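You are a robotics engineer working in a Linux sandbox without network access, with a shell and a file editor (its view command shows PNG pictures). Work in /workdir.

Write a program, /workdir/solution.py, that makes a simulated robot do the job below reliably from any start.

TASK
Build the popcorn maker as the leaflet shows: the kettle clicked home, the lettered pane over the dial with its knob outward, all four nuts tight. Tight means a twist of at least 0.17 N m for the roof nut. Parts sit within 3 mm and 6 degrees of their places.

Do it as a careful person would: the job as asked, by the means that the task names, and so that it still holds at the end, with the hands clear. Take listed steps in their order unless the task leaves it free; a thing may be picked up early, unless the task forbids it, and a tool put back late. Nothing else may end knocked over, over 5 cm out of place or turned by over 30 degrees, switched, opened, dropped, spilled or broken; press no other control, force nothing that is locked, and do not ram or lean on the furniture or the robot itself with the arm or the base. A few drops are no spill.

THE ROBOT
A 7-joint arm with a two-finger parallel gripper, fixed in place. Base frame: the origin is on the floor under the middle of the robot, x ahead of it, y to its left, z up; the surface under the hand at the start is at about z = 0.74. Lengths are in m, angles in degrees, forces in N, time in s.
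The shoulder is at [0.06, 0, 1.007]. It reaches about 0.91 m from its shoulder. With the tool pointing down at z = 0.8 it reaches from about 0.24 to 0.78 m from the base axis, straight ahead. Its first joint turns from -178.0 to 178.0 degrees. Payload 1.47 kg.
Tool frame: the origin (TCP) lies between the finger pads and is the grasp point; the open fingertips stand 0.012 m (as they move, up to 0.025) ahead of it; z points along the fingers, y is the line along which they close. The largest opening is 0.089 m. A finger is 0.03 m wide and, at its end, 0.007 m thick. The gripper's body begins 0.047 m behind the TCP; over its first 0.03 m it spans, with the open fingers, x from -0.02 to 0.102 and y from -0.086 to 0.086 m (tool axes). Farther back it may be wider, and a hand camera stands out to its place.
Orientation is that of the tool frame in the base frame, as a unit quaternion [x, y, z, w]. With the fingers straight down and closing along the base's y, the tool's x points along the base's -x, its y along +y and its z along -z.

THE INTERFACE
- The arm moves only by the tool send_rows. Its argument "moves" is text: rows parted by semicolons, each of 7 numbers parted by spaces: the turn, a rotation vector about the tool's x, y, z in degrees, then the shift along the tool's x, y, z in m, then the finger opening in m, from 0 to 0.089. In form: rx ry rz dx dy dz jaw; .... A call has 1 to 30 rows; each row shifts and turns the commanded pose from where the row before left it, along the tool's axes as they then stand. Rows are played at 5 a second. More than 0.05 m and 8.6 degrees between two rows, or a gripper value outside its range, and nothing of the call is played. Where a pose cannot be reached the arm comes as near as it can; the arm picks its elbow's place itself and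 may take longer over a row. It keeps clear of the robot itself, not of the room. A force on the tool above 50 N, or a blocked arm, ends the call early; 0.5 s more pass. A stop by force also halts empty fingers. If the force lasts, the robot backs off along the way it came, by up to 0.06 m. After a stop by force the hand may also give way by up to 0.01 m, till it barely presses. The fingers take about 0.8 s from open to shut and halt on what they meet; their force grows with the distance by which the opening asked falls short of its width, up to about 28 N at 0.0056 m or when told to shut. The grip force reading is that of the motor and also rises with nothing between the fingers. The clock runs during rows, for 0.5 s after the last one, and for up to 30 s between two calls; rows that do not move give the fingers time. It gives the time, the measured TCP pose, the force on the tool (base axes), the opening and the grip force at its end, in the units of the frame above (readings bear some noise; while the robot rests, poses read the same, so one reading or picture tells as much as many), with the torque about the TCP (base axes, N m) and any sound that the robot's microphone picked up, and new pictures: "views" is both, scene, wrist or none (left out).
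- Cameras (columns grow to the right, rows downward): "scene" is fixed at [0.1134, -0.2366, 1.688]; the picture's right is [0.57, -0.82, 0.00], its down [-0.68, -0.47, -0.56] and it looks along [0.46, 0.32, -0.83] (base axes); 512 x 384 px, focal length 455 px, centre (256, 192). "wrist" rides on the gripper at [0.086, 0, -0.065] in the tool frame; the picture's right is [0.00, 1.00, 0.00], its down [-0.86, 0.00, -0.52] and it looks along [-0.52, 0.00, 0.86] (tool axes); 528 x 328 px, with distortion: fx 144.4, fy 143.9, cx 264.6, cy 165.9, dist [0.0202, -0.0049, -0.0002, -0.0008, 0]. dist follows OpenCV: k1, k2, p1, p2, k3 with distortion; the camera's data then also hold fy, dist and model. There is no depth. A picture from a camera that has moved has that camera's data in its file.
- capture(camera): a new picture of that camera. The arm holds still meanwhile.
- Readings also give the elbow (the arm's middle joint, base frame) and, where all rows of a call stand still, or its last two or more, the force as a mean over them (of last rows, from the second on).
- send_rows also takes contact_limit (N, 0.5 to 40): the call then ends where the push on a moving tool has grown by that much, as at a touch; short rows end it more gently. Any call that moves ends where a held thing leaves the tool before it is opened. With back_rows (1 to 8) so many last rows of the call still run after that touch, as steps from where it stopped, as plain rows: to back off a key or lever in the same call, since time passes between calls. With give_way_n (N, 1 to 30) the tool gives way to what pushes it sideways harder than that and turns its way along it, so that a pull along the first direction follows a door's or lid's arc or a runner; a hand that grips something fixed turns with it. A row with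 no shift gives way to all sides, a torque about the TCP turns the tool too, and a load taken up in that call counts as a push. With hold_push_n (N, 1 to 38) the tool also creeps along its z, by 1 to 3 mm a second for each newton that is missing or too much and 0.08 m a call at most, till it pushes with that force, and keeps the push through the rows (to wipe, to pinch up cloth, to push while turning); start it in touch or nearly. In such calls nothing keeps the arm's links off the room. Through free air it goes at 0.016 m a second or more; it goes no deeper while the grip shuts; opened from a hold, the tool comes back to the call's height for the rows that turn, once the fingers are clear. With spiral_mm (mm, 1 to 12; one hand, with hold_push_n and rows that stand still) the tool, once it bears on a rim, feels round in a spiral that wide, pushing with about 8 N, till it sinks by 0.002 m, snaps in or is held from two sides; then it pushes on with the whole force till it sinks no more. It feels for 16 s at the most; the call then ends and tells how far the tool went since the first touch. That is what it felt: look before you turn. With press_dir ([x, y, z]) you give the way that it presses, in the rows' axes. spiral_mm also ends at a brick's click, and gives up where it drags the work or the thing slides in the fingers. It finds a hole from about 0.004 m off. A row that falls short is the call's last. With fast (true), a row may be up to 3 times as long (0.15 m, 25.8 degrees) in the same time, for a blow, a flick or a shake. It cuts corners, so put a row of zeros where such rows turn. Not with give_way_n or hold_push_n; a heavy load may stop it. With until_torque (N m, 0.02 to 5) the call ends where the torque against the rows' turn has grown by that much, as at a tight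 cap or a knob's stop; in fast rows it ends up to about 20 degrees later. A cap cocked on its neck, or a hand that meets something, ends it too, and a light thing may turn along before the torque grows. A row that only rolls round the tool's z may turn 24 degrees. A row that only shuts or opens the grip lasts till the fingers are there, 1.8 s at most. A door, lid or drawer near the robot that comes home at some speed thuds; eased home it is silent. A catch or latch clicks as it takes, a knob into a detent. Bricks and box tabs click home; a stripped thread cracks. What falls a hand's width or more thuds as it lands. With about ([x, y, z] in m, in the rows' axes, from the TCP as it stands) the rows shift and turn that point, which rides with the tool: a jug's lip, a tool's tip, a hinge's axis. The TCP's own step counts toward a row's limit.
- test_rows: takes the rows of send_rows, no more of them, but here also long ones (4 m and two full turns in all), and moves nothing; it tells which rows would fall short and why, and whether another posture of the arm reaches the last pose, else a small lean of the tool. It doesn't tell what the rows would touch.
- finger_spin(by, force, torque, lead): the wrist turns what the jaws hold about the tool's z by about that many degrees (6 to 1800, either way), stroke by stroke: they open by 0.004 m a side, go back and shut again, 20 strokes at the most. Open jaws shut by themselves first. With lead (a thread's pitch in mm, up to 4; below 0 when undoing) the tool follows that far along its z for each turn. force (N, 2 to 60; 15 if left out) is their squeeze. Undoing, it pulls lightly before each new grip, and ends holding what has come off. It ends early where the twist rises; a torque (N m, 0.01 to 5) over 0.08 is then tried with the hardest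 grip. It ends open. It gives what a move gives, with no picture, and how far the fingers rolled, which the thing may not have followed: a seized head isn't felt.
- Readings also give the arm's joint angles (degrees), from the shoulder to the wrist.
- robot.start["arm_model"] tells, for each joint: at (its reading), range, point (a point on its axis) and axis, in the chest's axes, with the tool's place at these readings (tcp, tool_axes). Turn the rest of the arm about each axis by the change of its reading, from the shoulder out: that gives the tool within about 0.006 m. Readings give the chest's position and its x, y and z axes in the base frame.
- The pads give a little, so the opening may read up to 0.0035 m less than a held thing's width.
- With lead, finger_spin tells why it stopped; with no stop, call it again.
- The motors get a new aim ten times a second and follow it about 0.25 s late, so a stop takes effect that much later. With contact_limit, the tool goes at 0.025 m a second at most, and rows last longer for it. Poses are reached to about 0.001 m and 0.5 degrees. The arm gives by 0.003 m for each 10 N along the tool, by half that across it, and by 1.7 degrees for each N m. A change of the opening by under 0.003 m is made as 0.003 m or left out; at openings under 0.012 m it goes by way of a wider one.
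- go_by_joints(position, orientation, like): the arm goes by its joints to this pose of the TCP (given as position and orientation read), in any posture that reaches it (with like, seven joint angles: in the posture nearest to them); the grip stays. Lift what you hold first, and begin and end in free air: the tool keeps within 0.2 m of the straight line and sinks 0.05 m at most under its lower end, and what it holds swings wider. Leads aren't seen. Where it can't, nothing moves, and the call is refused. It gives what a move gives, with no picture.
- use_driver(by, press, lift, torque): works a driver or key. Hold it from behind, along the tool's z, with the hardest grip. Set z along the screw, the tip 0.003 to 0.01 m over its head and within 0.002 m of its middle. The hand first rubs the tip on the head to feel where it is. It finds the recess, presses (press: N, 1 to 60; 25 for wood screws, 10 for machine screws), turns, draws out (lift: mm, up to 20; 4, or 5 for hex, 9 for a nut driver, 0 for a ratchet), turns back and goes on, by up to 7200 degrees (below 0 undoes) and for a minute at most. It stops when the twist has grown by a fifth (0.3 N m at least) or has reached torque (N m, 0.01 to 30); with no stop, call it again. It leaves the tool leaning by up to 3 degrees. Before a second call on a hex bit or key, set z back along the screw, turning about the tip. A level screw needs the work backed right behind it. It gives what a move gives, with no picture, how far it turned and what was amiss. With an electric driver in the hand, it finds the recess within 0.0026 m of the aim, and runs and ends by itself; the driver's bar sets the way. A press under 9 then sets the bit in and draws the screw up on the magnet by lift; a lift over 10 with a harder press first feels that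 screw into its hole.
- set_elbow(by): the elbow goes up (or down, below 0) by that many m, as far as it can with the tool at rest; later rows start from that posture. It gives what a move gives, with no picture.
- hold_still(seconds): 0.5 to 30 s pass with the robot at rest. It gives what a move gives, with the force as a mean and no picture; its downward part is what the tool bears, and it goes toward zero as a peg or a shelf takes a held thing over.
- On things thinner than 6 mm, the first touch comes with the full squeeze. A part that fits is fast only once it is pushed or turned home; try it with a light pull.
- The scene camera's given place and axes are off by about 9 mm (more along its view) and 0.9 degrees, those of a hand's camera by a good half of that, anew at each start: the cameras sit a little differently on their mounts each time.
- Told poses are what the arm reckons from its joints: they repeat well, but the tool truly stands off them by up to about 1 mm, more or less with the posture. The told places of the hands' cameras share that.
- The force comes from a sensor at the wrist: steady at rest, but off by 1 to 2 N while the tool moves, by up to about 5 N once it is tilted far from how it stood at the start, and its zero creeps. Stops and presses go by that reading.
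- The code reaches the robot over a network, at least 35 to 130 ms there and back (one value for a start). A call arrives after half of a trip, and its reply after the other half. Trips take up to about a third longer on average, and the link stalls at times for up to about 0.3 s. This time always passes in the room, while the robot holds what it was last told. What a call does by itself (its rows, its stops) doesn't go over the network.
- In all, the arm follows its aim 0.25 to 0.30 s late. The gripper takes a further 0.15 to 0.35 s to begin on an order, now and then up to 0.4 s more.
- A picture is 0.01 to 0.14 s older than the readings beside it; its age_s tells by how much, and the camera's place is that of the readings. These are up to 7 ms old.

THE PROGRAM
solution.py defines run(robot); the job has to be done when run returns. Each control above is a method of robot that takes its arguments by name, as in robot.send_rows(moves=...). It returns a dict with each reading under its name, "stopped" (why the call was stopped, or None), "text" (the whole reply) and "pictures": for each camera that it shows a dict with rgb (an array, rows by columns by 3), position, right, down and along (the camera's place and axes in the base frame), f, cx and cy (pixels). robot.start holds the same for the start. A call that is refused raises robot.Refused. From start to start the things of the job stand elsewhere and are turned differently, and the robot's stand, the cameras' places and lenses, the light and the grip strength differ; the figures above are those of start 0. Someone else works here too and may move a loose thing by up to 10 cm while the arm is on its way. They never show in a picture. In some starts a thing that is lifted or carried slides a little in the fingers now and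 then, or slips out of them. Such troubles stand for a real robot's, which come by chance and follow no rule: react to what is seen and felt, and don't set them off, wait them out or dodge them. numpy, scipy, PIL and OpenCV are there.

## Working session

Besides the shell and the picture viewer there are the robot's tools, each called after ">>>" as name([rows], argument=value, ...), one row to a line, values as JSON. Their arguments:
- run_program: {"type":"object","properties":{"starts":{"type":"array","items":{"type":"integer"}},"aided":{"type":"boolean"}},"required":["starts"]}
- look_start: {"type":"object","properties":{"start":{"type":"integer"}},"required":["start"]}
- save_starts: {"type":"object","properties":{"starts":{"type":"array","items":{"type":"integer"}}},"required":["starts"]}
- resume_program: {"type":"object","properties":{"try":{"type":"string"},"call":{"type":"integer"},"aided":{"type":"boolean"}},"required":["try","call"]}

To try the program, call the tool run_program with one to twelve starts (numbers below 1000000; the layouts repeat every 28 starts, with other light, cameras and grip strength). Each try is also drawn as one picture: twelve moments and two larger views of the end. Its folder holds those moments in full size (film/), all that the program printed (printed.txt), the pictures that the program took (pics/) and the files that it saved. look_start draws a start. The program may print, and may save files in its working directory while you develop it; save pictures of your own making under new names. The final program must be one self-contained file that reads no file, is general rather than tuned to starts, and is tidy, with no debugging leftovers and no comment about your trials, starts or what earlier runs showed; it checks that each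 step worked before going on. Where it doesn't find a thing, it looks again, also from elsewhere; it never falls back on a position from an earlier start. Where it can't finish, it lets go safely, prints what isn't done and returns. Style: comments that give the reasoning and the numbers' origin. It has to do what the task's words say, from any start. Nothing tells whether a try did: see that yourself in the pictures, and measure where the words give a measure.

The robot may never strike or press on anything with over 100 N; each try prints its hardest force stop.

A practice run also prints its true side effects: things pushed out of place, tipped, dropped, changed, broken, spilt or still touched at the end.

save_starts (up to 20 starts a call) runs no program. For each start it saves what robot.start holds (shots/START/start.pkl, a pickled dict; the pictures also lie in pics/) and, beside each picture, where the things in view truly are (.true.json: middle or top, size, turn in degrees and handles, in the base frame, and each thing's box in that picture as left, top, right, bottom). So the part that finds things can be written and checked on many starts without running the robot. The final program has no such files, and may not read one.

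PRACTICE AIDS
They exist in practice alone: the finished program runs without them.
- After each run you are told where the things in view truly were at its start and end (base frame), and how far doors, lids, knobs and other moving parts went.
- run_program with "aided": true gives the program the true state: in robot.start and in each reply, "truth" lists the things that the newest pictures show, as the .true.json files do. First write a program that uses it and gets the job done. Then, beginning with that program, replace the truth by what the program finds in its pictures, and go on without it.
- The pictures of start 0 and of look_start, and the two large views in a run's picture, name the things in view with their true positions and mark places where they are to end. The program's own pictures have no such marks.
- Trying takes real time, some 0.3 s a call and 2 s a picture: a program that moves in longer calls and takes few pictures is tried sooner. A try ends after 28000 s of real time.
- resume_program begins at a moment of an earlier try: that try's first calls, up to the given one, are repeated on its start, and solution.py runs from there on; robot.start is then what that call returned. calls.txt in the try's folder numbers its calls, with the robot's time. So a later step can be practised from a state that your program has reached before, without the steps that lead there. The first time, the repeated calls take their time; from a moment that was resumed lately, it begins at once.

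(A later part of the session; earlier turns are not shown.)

>>> run_program(starts=[224,225,226,227,228,229,230,231,232,233,234,235])

```text
start 224: the program ran to its end; ended at 2123 s after 903 calls; force stops 0; side effects: none; picture: runs/032_start224/film.png
truly, at the start (base frame, m): popcorn maker base middle [0.664, 0.09, 0.839], turned -90.0 degrees; popcorn catcher middle [0.64, 0.287, 0.76], turned -75.0 degrees; kernel stirrer middle [0.466, -0.258, 0.756], turned 106.0 degrees; kettle lid middle [0.569, -0.099, 0.759], turned 148.0 degrees; corner post middle [0.523, 0.475, 0.81], turned -90.0 degrees; corner post middle [0.523, 0.405, 0.81], turned -90.0 degrees; corner post middle [0.523, 0.335, 0.81], turned -90.0 degrees; corner post middle [0.523, 0.265, 0.81], turned -90.0 degrees; side pane middle [0.726, -0.23, 0.807], turned -90.0 degrees; side pane middle [0.661, -0.23, 0.807], turned -90.0 degrees; side pane middle [0.596, -0.23, 0.807], turned -90.0 degrees; hatch pane middle [0.525, -0.23, 0.807], turned -90.0 degrees; popcorn maker roof middle [0.645, 0.481, 0.767], turned -6.0 degrees; popping kettle middle [0.719, -0.095, 0.772], turned -147.0 degrees; roof nut middle [0.414, 0.098, 0.749], turned -110.0 degrees; roof nut middle [0.464, 0.008, 0.749], turned -177.0 degrees
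truly, at the end (base frame, m): popcorn maker base middle [0.623, 0.084, 0.839], turned -90.0 degrees; popcorn catcher middle [0.627, 0.084, 0.81], turned -89.0 degrees; corner post middle [0.561, 0.148, 0.856], turned -179.0 degrees; corner post middle [0.562, 0.018, 0.856], turned -90.0 degrees; corner post middle [0.692, 0.02, 0.856], turned -89.0 degrees; side pane middle [0.628, 0.019, 0.857], turned 1.0 degrees; side pane middle [0.627, 0.149, 0.857], turned 1.0 degrees; hatch pane middle [0.556, 0.083, 0.857], turned -90.0 degrees; popcorn maker roof middle [0.627, 0.084, 0.937], turned 1.0 degrees; roof nut middle [0.692, 0.02, 0.932], turned -151.0 degrees; roof nut middle [0.519, 0.089, 0.757], turned -98.0 degrees; roof nut middle [0.562, 0.019, 0.932], turned 144.0 degrees; roof nut middle [0.561, 0.149, 0.932], turned -104.0 degrees; popcorn maker board middle [0.623, 0.09, 0.756], turned -90.0 degrees
Mishap: a part slipped out of the fingers.
Mishap: the nut cannot be taken so that it fits.
Mishap: the nut cannot be taken so that it fits.
Mishap: the nut cannot be taken so that it fits.
Mishap: the nut cannot be taken so that it fits.
Mishap: the nut cannot be taken so that it fits.
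Not built in: 1 nut.

start 225: the program ran to its end; ended at 1804 s after 671 calls; force stops 0; side effects: none; picture: runs/032_start225/film.png
truly, at the start (base frame, m): popcorn maker base middle [0.66, -0.052, 0.839], turned 95.0 degrees; popcorn catcher middle [0.678, 0.11, 0.76], turned -90.0 degrees; kernel stirrer middle [0.487, -0.239, 0.764], turned 149.0 degrees; kettle lid middle [0.607, -0.269, 0.759], turned -61.0 degrees; corner post middle [0.523, 0.325, 0.81], turned -90.0 degrees; corner post middle [0.523, 0.255, 0.81], turned -90.0 degrees; corner post middle [0.523, 0.185, 0.81], turned -90.0 degrees; corner post middle [0.523, 0.115, 0.81], turned -90.0 degrees; side pane middle [0.726, -0.38, 0.807], turned -90.0 degrees; side pane middle [0.661, -0.38, 0.807], turned -90.0 degrees; side pane middle [0.596, -0.38, 0.807], turned -90.0 degrees; hatch pane middle [0.525, -0.38, 0.807], turned -90.0 degrees; popcorn maker roof middle [0.649, 0.344, 0.767], turned 97.0 degrees; popping kettle middle [0.73, -0.269, 0.772], turned 31.0 degrees; roof nut middle [0.477, 0.385, 0.749], turned -71.0 degrees; roof nut middle [0.414, 0.032, 0.749], turned -113.0 degrees
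truly, at the end (base frame, m): popcorn maker base middle [0.62, -0.048, 0.839], turned 96.0 degrees; popcorn catcher middle [0.616, -0.048, 0.81], turned -85.0 degrees; corner post middle [0.544, 0.01, 0.856], turned -85.0 degrees; corner post middle [0.557, -0.119, 0.856], turned -83.0 degrees; corner post middle [0.675, 0.023, 0.856], turned -83.0 degrees; side pane middle [0.61, 0.017, 0.857], turned 6.0 degrees; side pane middle [0.55, -0.054, 0.857], turned -84.0 degrees; popcorn maker roof middle [0.616, -0.049, 0.937], turned 96.0 degrees; popping kettle middle [0.616, -0.048, 0.85], turned 81.0 degrees; roof nut middle [0.687, -0.106, 0.932], turned -148.0 degrees; roof nut middle [0.558, -0.119, 0.932], turned -161.0 degrees; roof nut middle [0.545, 0.01, 0.932], turned 130.0 degrees; roof nut middle [0.674, 0.023, 0.932], turned 131.0 degrees; popcorn maker board middle [0.623, -0.06, 0.756], turned -90.0 degrees; popcorn maker leaflet middle [0.878, 0.18, 0.873], turned -90.0 degrees
The popcorn maker is built.

start 226: the program ran to its end; ended at 1975 s after 741 calls; force stops 0; side effects: none; picture: runs/032_start226/film.png
truly, at the start (base frame, m): popcorn maker base middle [0.664, -0.06, 0.839], turned -90.0 degrees; popcorn catcher middle [0.635, 0.104, 0.76], turned -76.0 degrees; kernel stirrer middle [0.414, -0.145, 0.756], turned -92.0 degrees; kettle lid middle [0.56, -0.243, 0.759], turned 16.0 degrees; corner post middle [0.523, 0.325, 0.81], turned -90.0 degrees; corner post middle [0.523, 0.255, 0.81], turned -90.0 degrees; corner post middle [0.523, 0.185, 0.81], turned -90.0 degrees; corner post middle [0.523, 0.115, 0.81], turned -90.0 degrees; side pane middle [0.726, -0.38, 0.807], turned -90.0 degrees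; side pane middle [0.661, -0.38, 0.807], turned -90.0 degrees; side pane middle [0.596, -0.38, 0.807], turned -90.0 degrees; hatch pane middle [0.525, -0.38, 0.807], turned -90.0 degrees; popcorn maker roof middle [0.663, 0.31, 0.767], turned -103.0 degrees; popping kettle middle [0.728, -0.213, 0.772], turned 158.0 degrees; roof nut middle [0.468, -0.16, 0.749], turned -46.0 degrees; roof nut middle [0.405, -0.07, 0.749], turned -68.0 degrees
truly, at the end (base frame, m): popcorn maker base middle [0.624, -0.056, 0.839], turned -90.0 degrees; popcorn catcher middle [0.628, -0.056, 0.81], turned -91.0 degrees; corner post middle [0.563, 0.009, 0.856], turned -89.0 degrees; corner post middle [0.563, -0.121, 0.856], turned -88.0 degrees; corner post middle [0.694, -0.121, 0.856], turned -90.0 degrees; corner post middle [0.693, 0.009, 0.856], turned -89.0 degrees; side pane middle [0.629, -0.121, 0.857], turned 0.0 degrees; side pane middle [0.693, -0.056, 0.857], turned -90.0 degrees; hatch pane middle [0.557, -0.056, 0.857], turned -90.0 degrees; popcorn maker roof middle [0.628, -0.056, 0.937], turned -180.0 degrees; roof nut middle [0.563, 0.009, 0.932], turned -60.0 degrees; roof nut middle [0.693, -0.121, 0.932], turned -95.0 degrees; roof nut middle [0.693, 0.009, 0.932], turned -104.0 degrees; roof nut middle [0.563, -0.121, 0.932], turned 60.0 degrees; popcorn maker board middle [0.623, -0.06, 0.756], turned -90.0 degrees; popcorn maker leaflet middle [0.878, 0.18, 0.873], turned -90.0 degrees
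The popcorn maker is built.

start 227: the program ran to its end; ended at 1943 s after 729 calls; force stops 0; side effects: none; picture: runs/032_start227/film.png
truly, at the start (base frame, m): popcorn maker base middle [0.664, 0.04, 0.839], turned -90.0 degrees; popcorn catcher middle [0.707, 0.206, 0.76], turned 171.0 degrees; kernel stirrer middle [0.511, 0.062, 0.764], turned 162.0 degrees; kettle lid middle [0.61, -0.173, 0.759], turned 2.0 degrees; corner post middle [0.523, 0.425, 0.81], turned -90.0 degrees; corner post middle [0.523, 0.355, 0.81], turned -90.0 degrees; corner post middle [0.523, 0.285, 0.81], turned -90.0 degrees; corner post middle [0.523, 0.215, 0.81], turned -90.0 degrees; side pane middle [0.726, -0.28, 0.807], turned -90.0 degrees; side pane middle [0.661, -0.28, 0.807], turned -90.0 degrees; side pane middle [0.596, -0.28, 0.807], turned -90.0 degrees; hatch pane middle [0.525, -0.28, 0.807], turned -90.0 degrees; popcorn maker roof middle [0.668, 0.403, 0.767], turned -74.0 degrees; popping kettle middle [0.755, -0.15, 0.772], turned 25.0 degrees; roof nut middle [0.463, -0.079, 0.752], turned 90.0 degrees; roof nut middle [0.36, 0.238, 0.749], turned -148.0 degrees
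truly, at the end (base frame, m): popcorn maker base middle [0.624, 0.035, 0.839], turned -90.0 degrees; popcorn catcher middle [0.628, 0.036, 0.81], turned 90.0 degrees; corner post middle [0.563, 0.101, 0.856], turned -90.0 degrees; corner post middle [0.563, -0.029, 0.856], turned -91.0 degrees; corner post middle [0.693, -0.03, 0.856], turned -92.0 degrees; corner post middle [0.694, 0.1, 0.856], turned -90.0 degrees; side pane middle [0.628, -0.03, 0.857], turned 0.0 degrees; side pane middle [0.628, 0.101, 0.857], turned 0.0 degrees; side pane middle [0.694, 0.036, 0.857], turned 90.0 degrees; hatch pane middle [0.557, 0.036, 0.857], turned -90.0 degrees; popcorn maker roof middle [0.627, 0.035, 0.937], turned -91.0 degrees; popping kettle middle [0.628, 0.035, 0.85], turned 9.0 degrees; roof nut middle [0.692, -0.03, 0.932], turned -28.0 degrees; roof nut middle [0.563, 0.101, 0.932], turned 156.0 degrees; roof nut middle [0.693, 0.1, 0.932], turned -173.0 degrees; roof nut middle [0.562, -0.029, 0.932], turned -174.0 degrees
The popcorn maker is built.

start 228: the program ran to its end; ended at 1552 s after 848 calls; force stops 0; side effects: none; picture: runs/032_start228/film.png
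truly, at the start (base frame, m): popcorn maker base middle [0.664, 0.04, 0.839], turned -90.0 degrees; popcorn catcher middle [0.678, 0.21, 0.76], turned -90.0 degrees; kernel stirrer middle [0.429, 0.034, 0.756], turned 175.0 degrees; kettle lid middle [0.544, -0.129, 0.761], turned -162.0 degrees; corner post middle [0.523, 0.425, 0.81], turned -90.0 degrees; corner post middle [0.523, 0.355, 0.81], turned -90.0 degrees; corner post middle [0.523, 0.285, 0.81], turned -90.0 degrees; corner post middle [0.523, 0.215, 0.81], turned -90.0 degrees; side pane middle [0.731, -0.28, 0.807], turned -90.0 degrees; side pane middle [0.666, -0.28, 0.807], turned -90.0 degrees; side pane middle [0.601, -0.28, 0.807], turned -90.0 degrees; hatch pane middle [0.525, -0.28, 0.807], turned -90.0 degrees; popcorn maker roof middle [0.668, 0.375, 0.767], turned -90.0 degrees; popping kettle middle [0.747, -0.101, 0.772], turned -70.0 degrees; roof nut middle [0.428, -0.071, 0.749], turned 23.0 degrees; roof nut middle [0.431, 0.204, 0.749], turned 88.0 degrees
truly, at the end (base frame, m): popcorn maker base middle [0.625, 0.037, 0.839], turned -91.0 degrees; popcorn catcher middle [0.63, 0.038, 0.81], turned -91.0 degrees; kettle lid middle [0.63, 0.038, 0.88], turned -133.0 degrees; corner post middle [0.565, 0.103, 0.856], turned -91.0 degrees; corner post middle [0.564, -0.027, 0.856], turned -89.0 degrees; corner post middle [0.694, -0.028, 0.856], turned -92.0 degrees; corner post middle [0.695, 0.102, 0.856], turned -90.0 degrees; side pane middle [0.695, 0.037, 0.857], turned 90.0 degrees; side pane middle [0.63, -0.027, 0.857], turned -1.0 degrees; side pane middle [0.659, -0.094, 0.775], turned -1.0 degrees; hatch pane middle [0.523, -0.28, 0.807], turned -90.0 degrees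; popcorn maker roof middle [0.668, 0.375, 0.767], turned -90.0 degrees; popping kettle middle [0.629, 0.037, 0.85], turned -51.0 degrees; roof nut middle [0.428, -0.071, 0.749], turned 23.0 degrees; roof nut middle [0.431, 0.204, 0.749], turned 88.0 degrees; roof nut middle [0.38, -0.189, 0.749], turned 52.0 degrees
Mishap: a part slipped out of the fingers.
Mishap: no side pane was found.
Mishap: no side pane was found.
Mishap: no side pane was found.
Mishap: no side pane was found.
Not built in: 1 side pane, 1 lettered pane, 1 roof, 4 nut.

start 229: the program ran to its end; ended at 1839 s after 705 calls; force stops 0; side effects: none; picture: runs/032_start229/film.png
truly, at the start (base frame, m): popcorn maker base middle [0.644, 0.042, 0.839], turned -90.0 degrees; popcorn catcher middle [0.591, 0.199, 0.76], turned -99.0 degrees; kernel stirrer middle [0.408, 0.131, 0.756], turned -65.0 degrees; kettle lid middle [0.544, -0.093, 0.759], turned 76.0 degrees; corner post middle [0.501, 0.426, 0.81], turned -90.0 degrees; corner post middle [0.501, 0.356, 0.81], turned -90.0 degrees; corner post middle [0.502, 0.286, 0.81], turned -90.0 degrees; corner post middle [0.502, 0.216, 0.81], turned -90.0 degrees; side pane middle [0.707, -0.278, 0.807], turned -90.0 degrees; side pane middle [0.642, -0.278, 0.807], turned -90.0 degrees; side pane middle [0.577, -0.278, 0.807], turned -90.0 degrees; hatch pane middle [0.505, -0.279, 0.807], turned -90.0 degrees; popcorn maker roof middle [0.646, 0.377, 0.767], turned -90.0 degrees; popping kettle middle [0.757, -0.133, 0.769], turned 14.0 degrees; roof nut middle [0.504, 0.036, 0.757], turned -13.0 degrees; roof nut middle [0.468, -0.066, 0.757], turned -75.0 degrees
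truly, at the end (base frame, m): popcorn maker base middle [0.62, 0.04, 0.839], turned -90.0 degrees; popcorn catcher middle [0.624, 0.04, 0.81], turned -91.0 degrees; corner post middle [0.559, 0.105, 0.856], turned -88.0 degrees; corner post middle [0.559, -0.025, 0.856], turned -90.0 degrees; corner post middle [0.689, -0.025, 0.856], turned -89.0 degrees; corner post middle [0.689, 0.105, 0.856], turned -88.0 degrees; side pane middle [0.624, 0.104, 0.857], turned 0.0 degrees; side pane middle [0.689, 0.039, 0.857], turned 90.0 degrees; hatch pane middle [0.553, 0.039, 0.857], turned -90.0 degrees; popcorn maker roof middle [0.624, 0.039, 0.937], turned -90.0 degrees; roof nut middle [0.689, -0.025, 0.932], turned -42.0 degrees; roof nut middle [0.559, 0.105, 0.932], turned -62.0 degrees; roof nut middle [0.689, 0.105, 0.932], turned 13.0 degrees; roof nut middle [0.559, -0.025, 0.932], turned 134.0 degrees; popcorn maker board middle [0.603, 0.041, 0.756], turned -90.0 degrees; popcorn maker leaflet middle [0.875, 0.258, 0.873], turned -89.0 degrees
The popcorn maker is built.

start 230: the program ran to its end; ended at 2100 s after 805 calls; force stops 0; side effects: none; picture: runs/032_start230/film.png
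truly, at the start (base frame, m): popcorn maker base middle [0.664, -0.06, 0.839], turned -90.0 degrees; popcorn catcher middle [0.71, 0.114, 0.76], turned -176.0 degrees; kernel stirrer middle [0.337, -0.147, 0.756], turned -79.0 degrees; kettle lid middle [0.567, -0.259, 0.759], turned -101.0 degrees; corner post middle [0.523, 0.325, 0.81], turned -90.0 degrees; corner post middle [0.523, 0.255, 0.81], turned -90.0 degrees; corner post middle [0.523, 0.185, 0.81], turned -90.0 degrees; corner post middle [0.523, 0.115, 0.81], turned -90.0 degrees; side pane middle [0.726, -0.38, 0.807], turned -90.0 degrees; side pane middle [0.661, -0.38, 0.807], turned -90.0 degrees; side pane middle [0.596, -0.38, 0.807], turned -90.0 degrees; hatch pane middle [0.525, -0.38, 0.807], turned -90.0 degrees; popcorn maker roof middle [0.668, 0.275, 0.767], turned -90.0 degrees; popping kettle middle [0.701, -0.186, 0.772], turned 84.0 degrees; roof nut middle [0.459, -0.026, 0.753], turned -93.0 degrees; roof nut middle [0.464, -0.169, 0.752], turned -87.0 degrees
truly, at the end (base frame, m): popcorn maker base middle [0.623, -0.056, 0.839], turned -90.0 degrees; popcorn catcher middle [0.627, -0.055, 0.81], turned 90.0 degrees; corner post middle [0.562, 0.009, 0.856], turned -88.0 degrees; corner post middle [0.563, -0.121, 0.856], turned -91.0 degrees; corner post middle [0.692, -0.121, 0.856], turned -89.0 degrees; corner post middle [0.692, 0.01, 0.856], turned -89.0 degrees; side pane middle [0.627, 0.01, 0.857], turned 0.0 degrees; side pane middle [0.628, -0.121, 0.857], turned 0.0 degrees; side pane middle [0.692, -0.055, 0.857], turned -90.0 degrees; hatch pane middle [0.557, -0.056, 0.857], turned -90.0 degrees; popcorn maker roof middle [0.628, -0.056, 0.937], turned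 -89.0 degrees; popping kettle middle [0.627, -0.056, 0.85], turned 130.0 degrees; roof nut middle [0.562, -0.121, 0.932], turned 9.0 degrees; roof nut middle [0.691, 0.01, 0.932], turned 15.0 degrees; roof nut middle [0.561, 0.009, 0.932], turned -24.0 degrees; roof nut middle [0.692, -0.12, 0.932], turned 164.0 degrees
The popcorn maker is built.

start 231: the program ran to its end; ended at 2040 s after 766 calls; force stops 0; side effects: none; picture: runs/032_start231/film.png
truly, at the start (base frame, m): popcorn maker base middle [0.593, 0.11, 0.839], turned -96.0 degrees; popcorn catcher middle [0.68, 0.348, 0.76], turned 22.0 degrees; kernel stirrer middle [0.465, -0.055, 0.76], turned -167.0 degrees; kettle lid middle [0.761, 0.078, 0.759], turned 137.0 degrees; corner post middle [0.523, 0.525, 0.81], turned -90.0 degrees; corner post middle [0.523, 0.455, 0.81], turned -90.0 degrees; corner post middle [0.523, 0.385, 0.81], turned -90.0 degrees; corner post middle [0.523, 0.315, 0.81], turned -90.0 degrees; side pane middle [0.726, -0.18, 0.807], turned -90.0 degrees; side pane middle [0.661, -0.18, 0.807], turned -90.0 degrees; side pane middle [0.596, -0.18, 0.807], turned -90.0 degrees; hatch pane middle [0.525, -0.18, 0.807], turned -90.0 degrees; popcorn maker roof middle [0.639, 0.522, 0.767], turned 173.0 degrees; popping kettle middle [0.678, -0.047, 0.772], turned -122.0 degrees; roof nut middle [0.532, 0.256, 0.757], turned -117.0 degrees; roof nut middle [0.398, 0.258, 0.749], turned -89.0 degrees
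truly, at the end (base frame, m): popcorn maker base middle [0.593, 0.109, 0.839], turned -96.0 degrees; popcorn catcher middle [0.598, 0.109, 0.81], turned -97.0 degrees; corner post middle [0.54, 0.181, 0.856], turned -96.0 degrees; corner post middle [0.526, 0.052, 0.856], turned -96.0 degrees; corner post middle [0.669, 0.167, 0.856], turned -96.0 degrees; side pane middle [0.604, 0.174, 0.857], turned -6.0 degrees; side pane middle [0.663, 0.103, 0.857], turned 84.0 degrees; hatch pane middle [0.527, 0.117, 0.857], turned -96.0 degrees; popcorn maker roof middle [0.598, 0.109, 0.937], turned 174.0 degrees; roof nut middle [0.655, 0.037, 0.932], turned 135.0 degrees; roof nut middle [0.54, 0.181, 0.932], turned -125.0 degrees; roof nut middle [0.526, 0.052, 0.932], turned 17.0 degrees; roof nut middle [0.669, 0.166, 0.932], turned -18.0 degrees; popcorn maker board middle [0.623, 0.14, 0.756], turned -90.0 degrees; popcorn maker leaflet middle [0.878, 0.355, 0.873], turned -89.0 degrees
The popcorn maker is built.

start 232: the program ran to its end; ended at 1818 s after 683 calls; force stops 0; side effects: none; picture: runs/032_start232/film.png
truly, at the start (base frame, m): popcorn maker base middle [0.664, 0.04, 0.839], turned -90.0 degrees; popcorn catcher middle [0.678, 0.21, 0.76], turned -90.0 degrees; kernel stirrer middle [0.496, -0.15, 0.764], turned -123.0 degrees; kettle lid middle [0.618, -0.125, 0.759], turned -90.0 degrees; corner post middle [0.523, 0.425, 0.81], turned -90.0 degrees; corner post middle [0.523, 0.355, 0.81], turned -90.0 degrees; corner post middle [0.523, 0.285, 0.81], turned -90.0 degrees; corner post middle [0.523, 0.215, 0.81], turned -90.0 degrees; side pane middle [0.726, -0.28, 0.807], turned -90.0 degrees; side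 pane middle [0.661, -0.28, 0.807], turned -90.0 degrees; side pane middle [0.596, -0.28, 0.807], turned -90.0 degrees; hatch pane middle [0.525, -0.28, 0.807], turned -90.0 degrees; popcorn maker roof middle [0.666, 0.392, 0.767], turned 170.0 degrees; popping kettle middle [0.737, -0.136, 0.772], turned 151.0 degrees; roof nut middle [0.484, -0.028, 0.757], turned -44.0 degrees; roof nut middle [0.444, 0.128, 0.749], turned -139.0 degrees
truly, at the end (base frame, m): popcorn maker base middle [0.624, 0.039, 0.839], turned -89.0 degrees; popcorn catcher middle [0.627, 0.039, 0.81], turned -90.0 degrees; corner post middle [0.562, 0.104, 0.856], turned -89.0 degrees; corner post middle [0.563, -0.027, 0.856], turned -89.0 degrees; corner post middle [0.694, -0.025, 0.856], turned -90.0 degrees; corner post middle [0.692, 0.105, 0.856], turned -88.0 degrees; side pane middle [0.629, -0.026, 0.857], turned 1.0 degrees; side pane middle [0.627, 0.104, 0.857], turned 1.0 degrees; side pane middle [0.693, 0.041, 0.857], turned 91.0 degrees; hatch pane middle [0.557, 0.039, 0.857], turned -90.0 degrees; popcorn maker roof middle [0.628, 0.039, 0.937], turned -179.0 degrees; popping kettle middle [0.628, 0.039, 0.85], turned -178.0 degrees; roof nut middle [0.562, 0.103, 0.932], turned -86.0 degrees; roof nut middle [0.563, -0.027, 0.932], turned 177.0 degrees; roof nut middle [0.692, 0.105, 0.932], turned -13.0 degrees; roof nut middle [0.693, -0.025, 0.932], turned 33.0 degrees
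The popcorn maker is built.

start 233: the program ran to its end; ended at 1839 s after 693 calls; force stops 0; side effects: none; picture: runs/032_start233/film.png
truly, at the start (base frame, m): popcorn maker base middle [0.664, 0.09, 0.839], turned -90.0 degrees; popcorn catcher middle [0.625, 0.292, 0.76], turned -99.0 degrees; kernel stirrer middle [0.462, 0.056, 0.76], turned 180.0 degrees; kettle lid middle [0.588, -0.047, 0.759], turned -172.0 degrees; corner post middle [0.523, 0.475, 0.81], turned -90.0 degrees; corner post middle [0.523, 0.405, 0.81], turned -90.0 degrees; corner post middle [0.523, 0.335, 0.81], turned -90.0 degrees; corner post middle [0.523, 0.265, 0.81], turned -90.0 degrees; side pane middle [0.726, -0.23, 0.807], turned -90.0 degrees; side pane middle [0.661, -0.23, 0.807], turned -90.0 degrees; side pane middle [0.596, -0.23, 0.807], turned -90.0 degrees; hatch pane middle [0.525, -0.23, 0.807], turned -90.0 degrees; popcorn maker roof middle [0.659, 0.452, 0.767], turned 83.0 degrees; popping kettle middle [0.783, -0.085, 0.768], turned 106.0 degrees; roof nut middle [0.375, 0.205, 0.749], turned -76.0 degrees; roof nut middle [0.428, 0.205, 0.749], turned 58.0 degrees
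truly, at the end (base frame, m): popcorn maker base middle [0.622, 0.084, 0.839], turned -90.0 degrees; popcorn catcher middle [0.626, 0.083, 0.81], turned -90.0 degrees; corner post middle [0.561, 0.148, 0.856], turned -180.0 degrees; corner post middle [0.561, 0.019, 0.856], turned -91.0 degrees; corner post middle [0.692, 0.019, 0.856], turned -90.0 degrees; corner post middle [0.691, 0.149, 0.856], turned -91.0 degrees; side pane middle [0.626, 0.148, 0.857], turned 0.0 degrees; side pane middle [0.691, 0.084, 0.857], turned 90.0 degrees; hatch pane middle [0.555, 0.083, 0.857], turned -90.0 degrees; popcorn maker roof middle [0.626, 0.083, 0.937], turned 90.0 degrees; roof nut middle [0.562, 0.019, 0.932], turned -129.0 degrees; roof nut middle [0.561, 0.149, 0.932], turned -4.0 degrees; roof nut middle [0.691, 0.149, 0.932], turned -114.0 degrees; roof nut middle [0.692, 0.019, 0.932], turned -68.0 degrees; popcorn maker board middle [0.623, 0.09, 0.756], turned -90.0 degrees; popcorn maker leaflet middle [0.878, 0.33, 0.873], turned -90.0 degrees
The popcorn maker is built.

start 234: the program ran to its end; ended at 1863 s after 692 calls; force stops 0; side effects: none; picture: runs/032_start234/film.png
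truly, at the start (base frame, m): popcorn maker base middle [0.664, 0.04, 0.839], turned -90.0 degrees; popcorn catcher middle [0.678, 0.21, 0.76], turned -90.0 degrees; kernel stirrer middle [0.52, 0.024, 0.764], turned 176.0 degrees; kettle lid middle [0.598, -0.144, 0.759], turned 167.0 degrees; corner post middle [0.523, 0.425, 0.81], turned -90.0 degrees; corner post middle [0.523, 0.355, 0.81], turned -90.0 degrees; corner post middle [0.523, 0.285, 0.81], turned -90.0 degrees; corner post middle [0.523, 0.215, 0.81], turned -90.0 degrees; side pane middle [0.726, -0.28, 0.807], turned -90.0 degrees; side pane middle [0.661, -0.28, 0.807], turned -90.0 degrees; side pane middle [0.596, -0.28, 0.807], turned -90.0 degrees; hatch pane middle [0.525, -0.28, 0.807], turned -90.0 degrees; popcorn maker roof middle [0.668, 0.375, 0.767], turned -90.0 degrees; popping kettle middle [0.695, -0.16, 0.772], turned -123.0 degrees; roof nut middle [0.538, -0.181, 0.757], turned -3.0 degrees; roof nut middle [0.464, -0.062, 0.749], turned -172.0 degrees
truly, at the end (base frame, m): popcorn maker base middle [0.623, 0.037, 0.839], turned -90.0 degrees; popcorn catcher middle [0.628, 0.037, 0.81], turned -90.0 degrees; corner post middle [0.563, 0.102, 0.856], turned -89.0 degrees; corner post middle [0.563, -0.028, 0.856], turned -91.0 degrees; corner post middle [0.692, -0.028, 0.856], turned -90.0 degrees; corner post middle [0.693, 0.102, 0.856], turned -91.0 degrees; side pane middle [0.628, -0.028, 0.857], turned 0.0 degrees; side pane middle [0.628, 0.103, 0.857], turned 0.0 degrees; side pane middle [0.692, 0.037, 0.857], turned 90.0 degrees; hatch pane middle [0.557, 0.038, 0.857], turned -90.0 degrees; popcorn maker roof middle [0.628, 0.038, 0.937], turned -90.0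 degrees; popping kettle middle [0.627, 0.037, 0.85], turned -123.0 degrees; roof nut middle [0.692, -0.028, 0.932], turned 53.0 degrees; roof nut middle [0.563, 0.102, 0.932], turned 178.0 degrees; roof nut middle [0.562, -0.028, 0.932], turned -8.0 degrees; roof nut middle [0.693, 0.102, 0.932], turned 76.0 degrees
The popcorn maker is built.

start 235: the program ran to its end; ended at 2144 s after 851 calls; force stops 0; side effects: none; picture: runs/032_start235/film.png
truly, at the start (base frame, m): popcorn maker base middle [0.664, -0.01, 0.839], turned -90.0 degrees; popcorn catcher middle [0.671, 0.207, 0.76], turned -60.0 degrees; kernel stirrer middle [0.357, -0.347, 0.756], turned 38.0 degrees; kettle lid middle [0.614, -0.147, 0.759], turned 25.0 degrees; corner post middle [0.523, 0.375, 0.81], turned -90.0 degrees; corner post middle [0.523, 0.305, 0.81], turned -90.0 degrees; corner post middle [0.523, 0.235, 0.81], turned -90.0 degrees; corner post middle [0.523, 0.165, 0.81], turned -90.0 degrees; side pane middle [0.726, -0.33, 0.807], turned -90.0 degrees; side pane middle [0.661, -0.33, 0.807], turned -90.0 degrees; side pane middle [0.596, -0.33, 0.807], turned -90.0 degrees; hatch pane middle [0.525, -0.33, 0.807], turned -90.0 degrees; popcorn maker roof middle [0.662, 0.396, 0.767], turned 74.0 degrees; popping kettle middle [0.775, -0.185, 0.769], turned 156.0 degrees; roof nut middle [0.515, -0.085, 0.757], turned -43.0 degrees; roof nut middle [0.472, 0.255, 0.752], turned 152.0 degrees
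truly, at the end (base frame, m): popcorn maker base middle [0.623, -0.009, 0.839], turned -90.0 degrees; popcorn catcher middle [0.627, -0.009, 0.81], turned -90.0 degrees; corner post middle [0.692, 0.056, 0.856], turned 180.0 degrees; corner post middle [0.562, 0.056, 0.856], turned -91.0 degrees; corner post middle [0.561, -0.074, 0.856], turned -90.0 degrees; corner post middle [0.692, -0.074, 0.856], turned -90.0 degrees; side pane middle [0.626, -0.074, 0.857], turned 0.0 degrees; side pane middle [0.692, -0.01, 0.857], turned -90.0 degrees; hatch pane middle [0.555, -0.009, 0.857], turned -90.0 degrees; popcorn maker roof middle [0.627, -0.009, 0.937], turned 0.0 degrees; roof nut middle [0.692, 0.056, 0.932], turned -48.0 degrees; roof nut middle [0.562, 0.056, 0.932], turned 124.0 degrees; roof nut middle [0.692, -0.074, 0.932], turned -28.0 degrees; roof nut middle [0.562, -0.074, 0.932], turned -52.0 degrees; popcorn maker board middle [0.623, -0.01, 0.756], turned -90.0 degrees; popcorn maker leaflet middle [0.878, 0.23, 0.873], turned -90.0 degrees
Mishap: a part slipped out of the fingers.
Mishap: a part slipped out of the fingers.
The popcorn maker is built.
```

```bash
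cd /workdir; cp -r dev dev_032; cp solution.py solution_032.py
python3 - <<'E'
import glob,json,cv2,numpy as np
ims=[]
for d,P0 in (('runs/032_start224',(.56,.09,.78)),('runs/032_start228',(.64,-.09,.78))):
    f=sorted(glob.glob(d+'/film/*'))[-1]; print(f, len(glob.glob(d+'/film/*')))
print(sorted(glob.glob('runs/032_start228/film/*')))
E
ls runs/032_start228/ck_* runs/032_start22[5679]/ck_08* runs/032_start23*/ck_08* runs/032_start*/ck_13*; grep -h "MISHAP" -B6 runs/032_start235/log.txt | cut -c1-160
```

```text
runs/032_start224/film/11_2123s.png 12
runs/032_start228/film/11_1552s.png 12
['runs/032_start228/film/00_0s.png', 'runs/032_start228/film/01_43s.png', 'runs/032_start228/film/02_128s.png', 'runs/032_start228/film/03_181s.png', 'runs/032_start228/film/04_259s.png', 'runs/032_start228/film/05_359s.png', 'runs/032_start228/film/06_548s.png', 'runs/032_start228/film/07_756s.png', 'runs/032_start228/film/08_955s.png', 'runs/032_start228/film/09_1122s.png', 'runs/032_start228/film/10_1387s.png', 'runs/032_start228/film/11_1552s.png']
runs/032_start224/ck_13_c540.pkl
runs/032_start225/ck_08_c332.pkl
runs/032_start225/ck_13_c529.pkl
runs/032_start226/ck_08_c328.pkl
runs/032_start226/ck_13_c557.pkl
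runs/032_start227/ck_08_c382.pkl
runs/032_start227/ck_13_c562.pkl
runs/032_start228/ck_00_c73.pkl
runs/032_start228/ck_01_c106.pkl
runs/032_start228/ck_02_c142.pkl
runs/032_start228/ck_03_c171.pkl
runs/032_start228/ck_04_c204.pkl
runs/032_start228/ck_05_c238.pkl
runs/032_start228/ck_06_c268.pkl
runs/032_start228/ck_07_c302.pkl
runs/032_start228/ck_08_c332.pkl
runs/032_start228/ck_09_c380.pkl
runs/032_start228/ck_10_c421.pkl
runs/032_start229/ck_08_c370.pkl
runs/032_start229/ck_13_c561.pkl
runs/032_start230/ck_08_c400.pkl
runs/032_start230/ck_13_c592.pkl
runs/032_start231/ck_08_c397.pkl
runs/032_start231/ck_13_c625.pkl
runs/032_start232/ck_08_c355.pkl
runs/032_start232/ck_13_c542.pkl
runs/032_start233/ck_08_c358.pkl
runs/032_start233/ck_13_c551.pkl
runs/032_start234/ck_08_c352.pkl
runs/032_start234/ck_13_c555.pkl
runs/032_start235/ck_08_c489.pkl
runs/032_start235/ck_13_c681.pkl
[392s c227 p58] inspect post <0.5226 0.3747 0.7480 yaw 0.5 tilt 0.0> 0.7600 [-0.1  0.3  0. ]
[392s c227 p58] plan post <0.5226 0.3747 0.7480 yaw 0.5 tilt 0.0> 0.0200 (<0.5226 0.3747 0.8750 yaw 0.5 tilt 180.0>, <0.5621 0.0552 0.9210 yaw -0.0 tilt 180.0>)
[395s c229 p59]   pregrasp post 0.6500 [-0.3 -0.1  0. ]
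[400s c232 p59]   settle 0 [ 0.07 -0.46 -0.  ]
[401s c233 p59]   grip 0 -> 0.0200 27.7000 [-0.7 -0.2 -0.2]
[406s c236 p60]   rows 15 {} off [ 0.4 -0.6  0.5] <0.5626 0.0546 1.0783 yaw -0.2 tilt 179.8> gap 0.0000 F [-0.1 -0.4 -0.2] | stopped in row 15: the held thing l
[406s c236 p60] MISHAP a part slipped out of the fingers
--
[722s c414 p107] inspect post <0.3745 0.3314 0.7500 yaw 5.2 tilt 90.0> 0.6700 [ 0.3 -0.2 -0.3]
[722s c414 p107] plan post <0.3745 0.3314 0.7500 yaw 5.2 tilt 90.0> 5.1700 (<0.3847 0.2181 0.7714 yaw -84.8 tilt 141.0>, <0.4345 0.3493 0.8537 yaw 75.0 tilt 129
[733s c417 p108]   pregrasp post 0.7100 [-0.5  1.6  0. ]
[739s c422 p108]   settle 2 [-0.46  0.95  0.  ]
[740s c423 p108]   grip 0 -> 0.0200 28.1000 [-0.1  0.3  0.1]
[743s c426 p109]   rows 30 {} off [ -49.3 -127.3 -142.1] <0.3846 0.2201 0.8120 yaw -84.4 tilt 141.2> gap 0.0000 F [-0.2  0.6  0.4] | stopped in row 1: the held 
[743s c426 p109] MISHAP a part slipped out of the fingers
```

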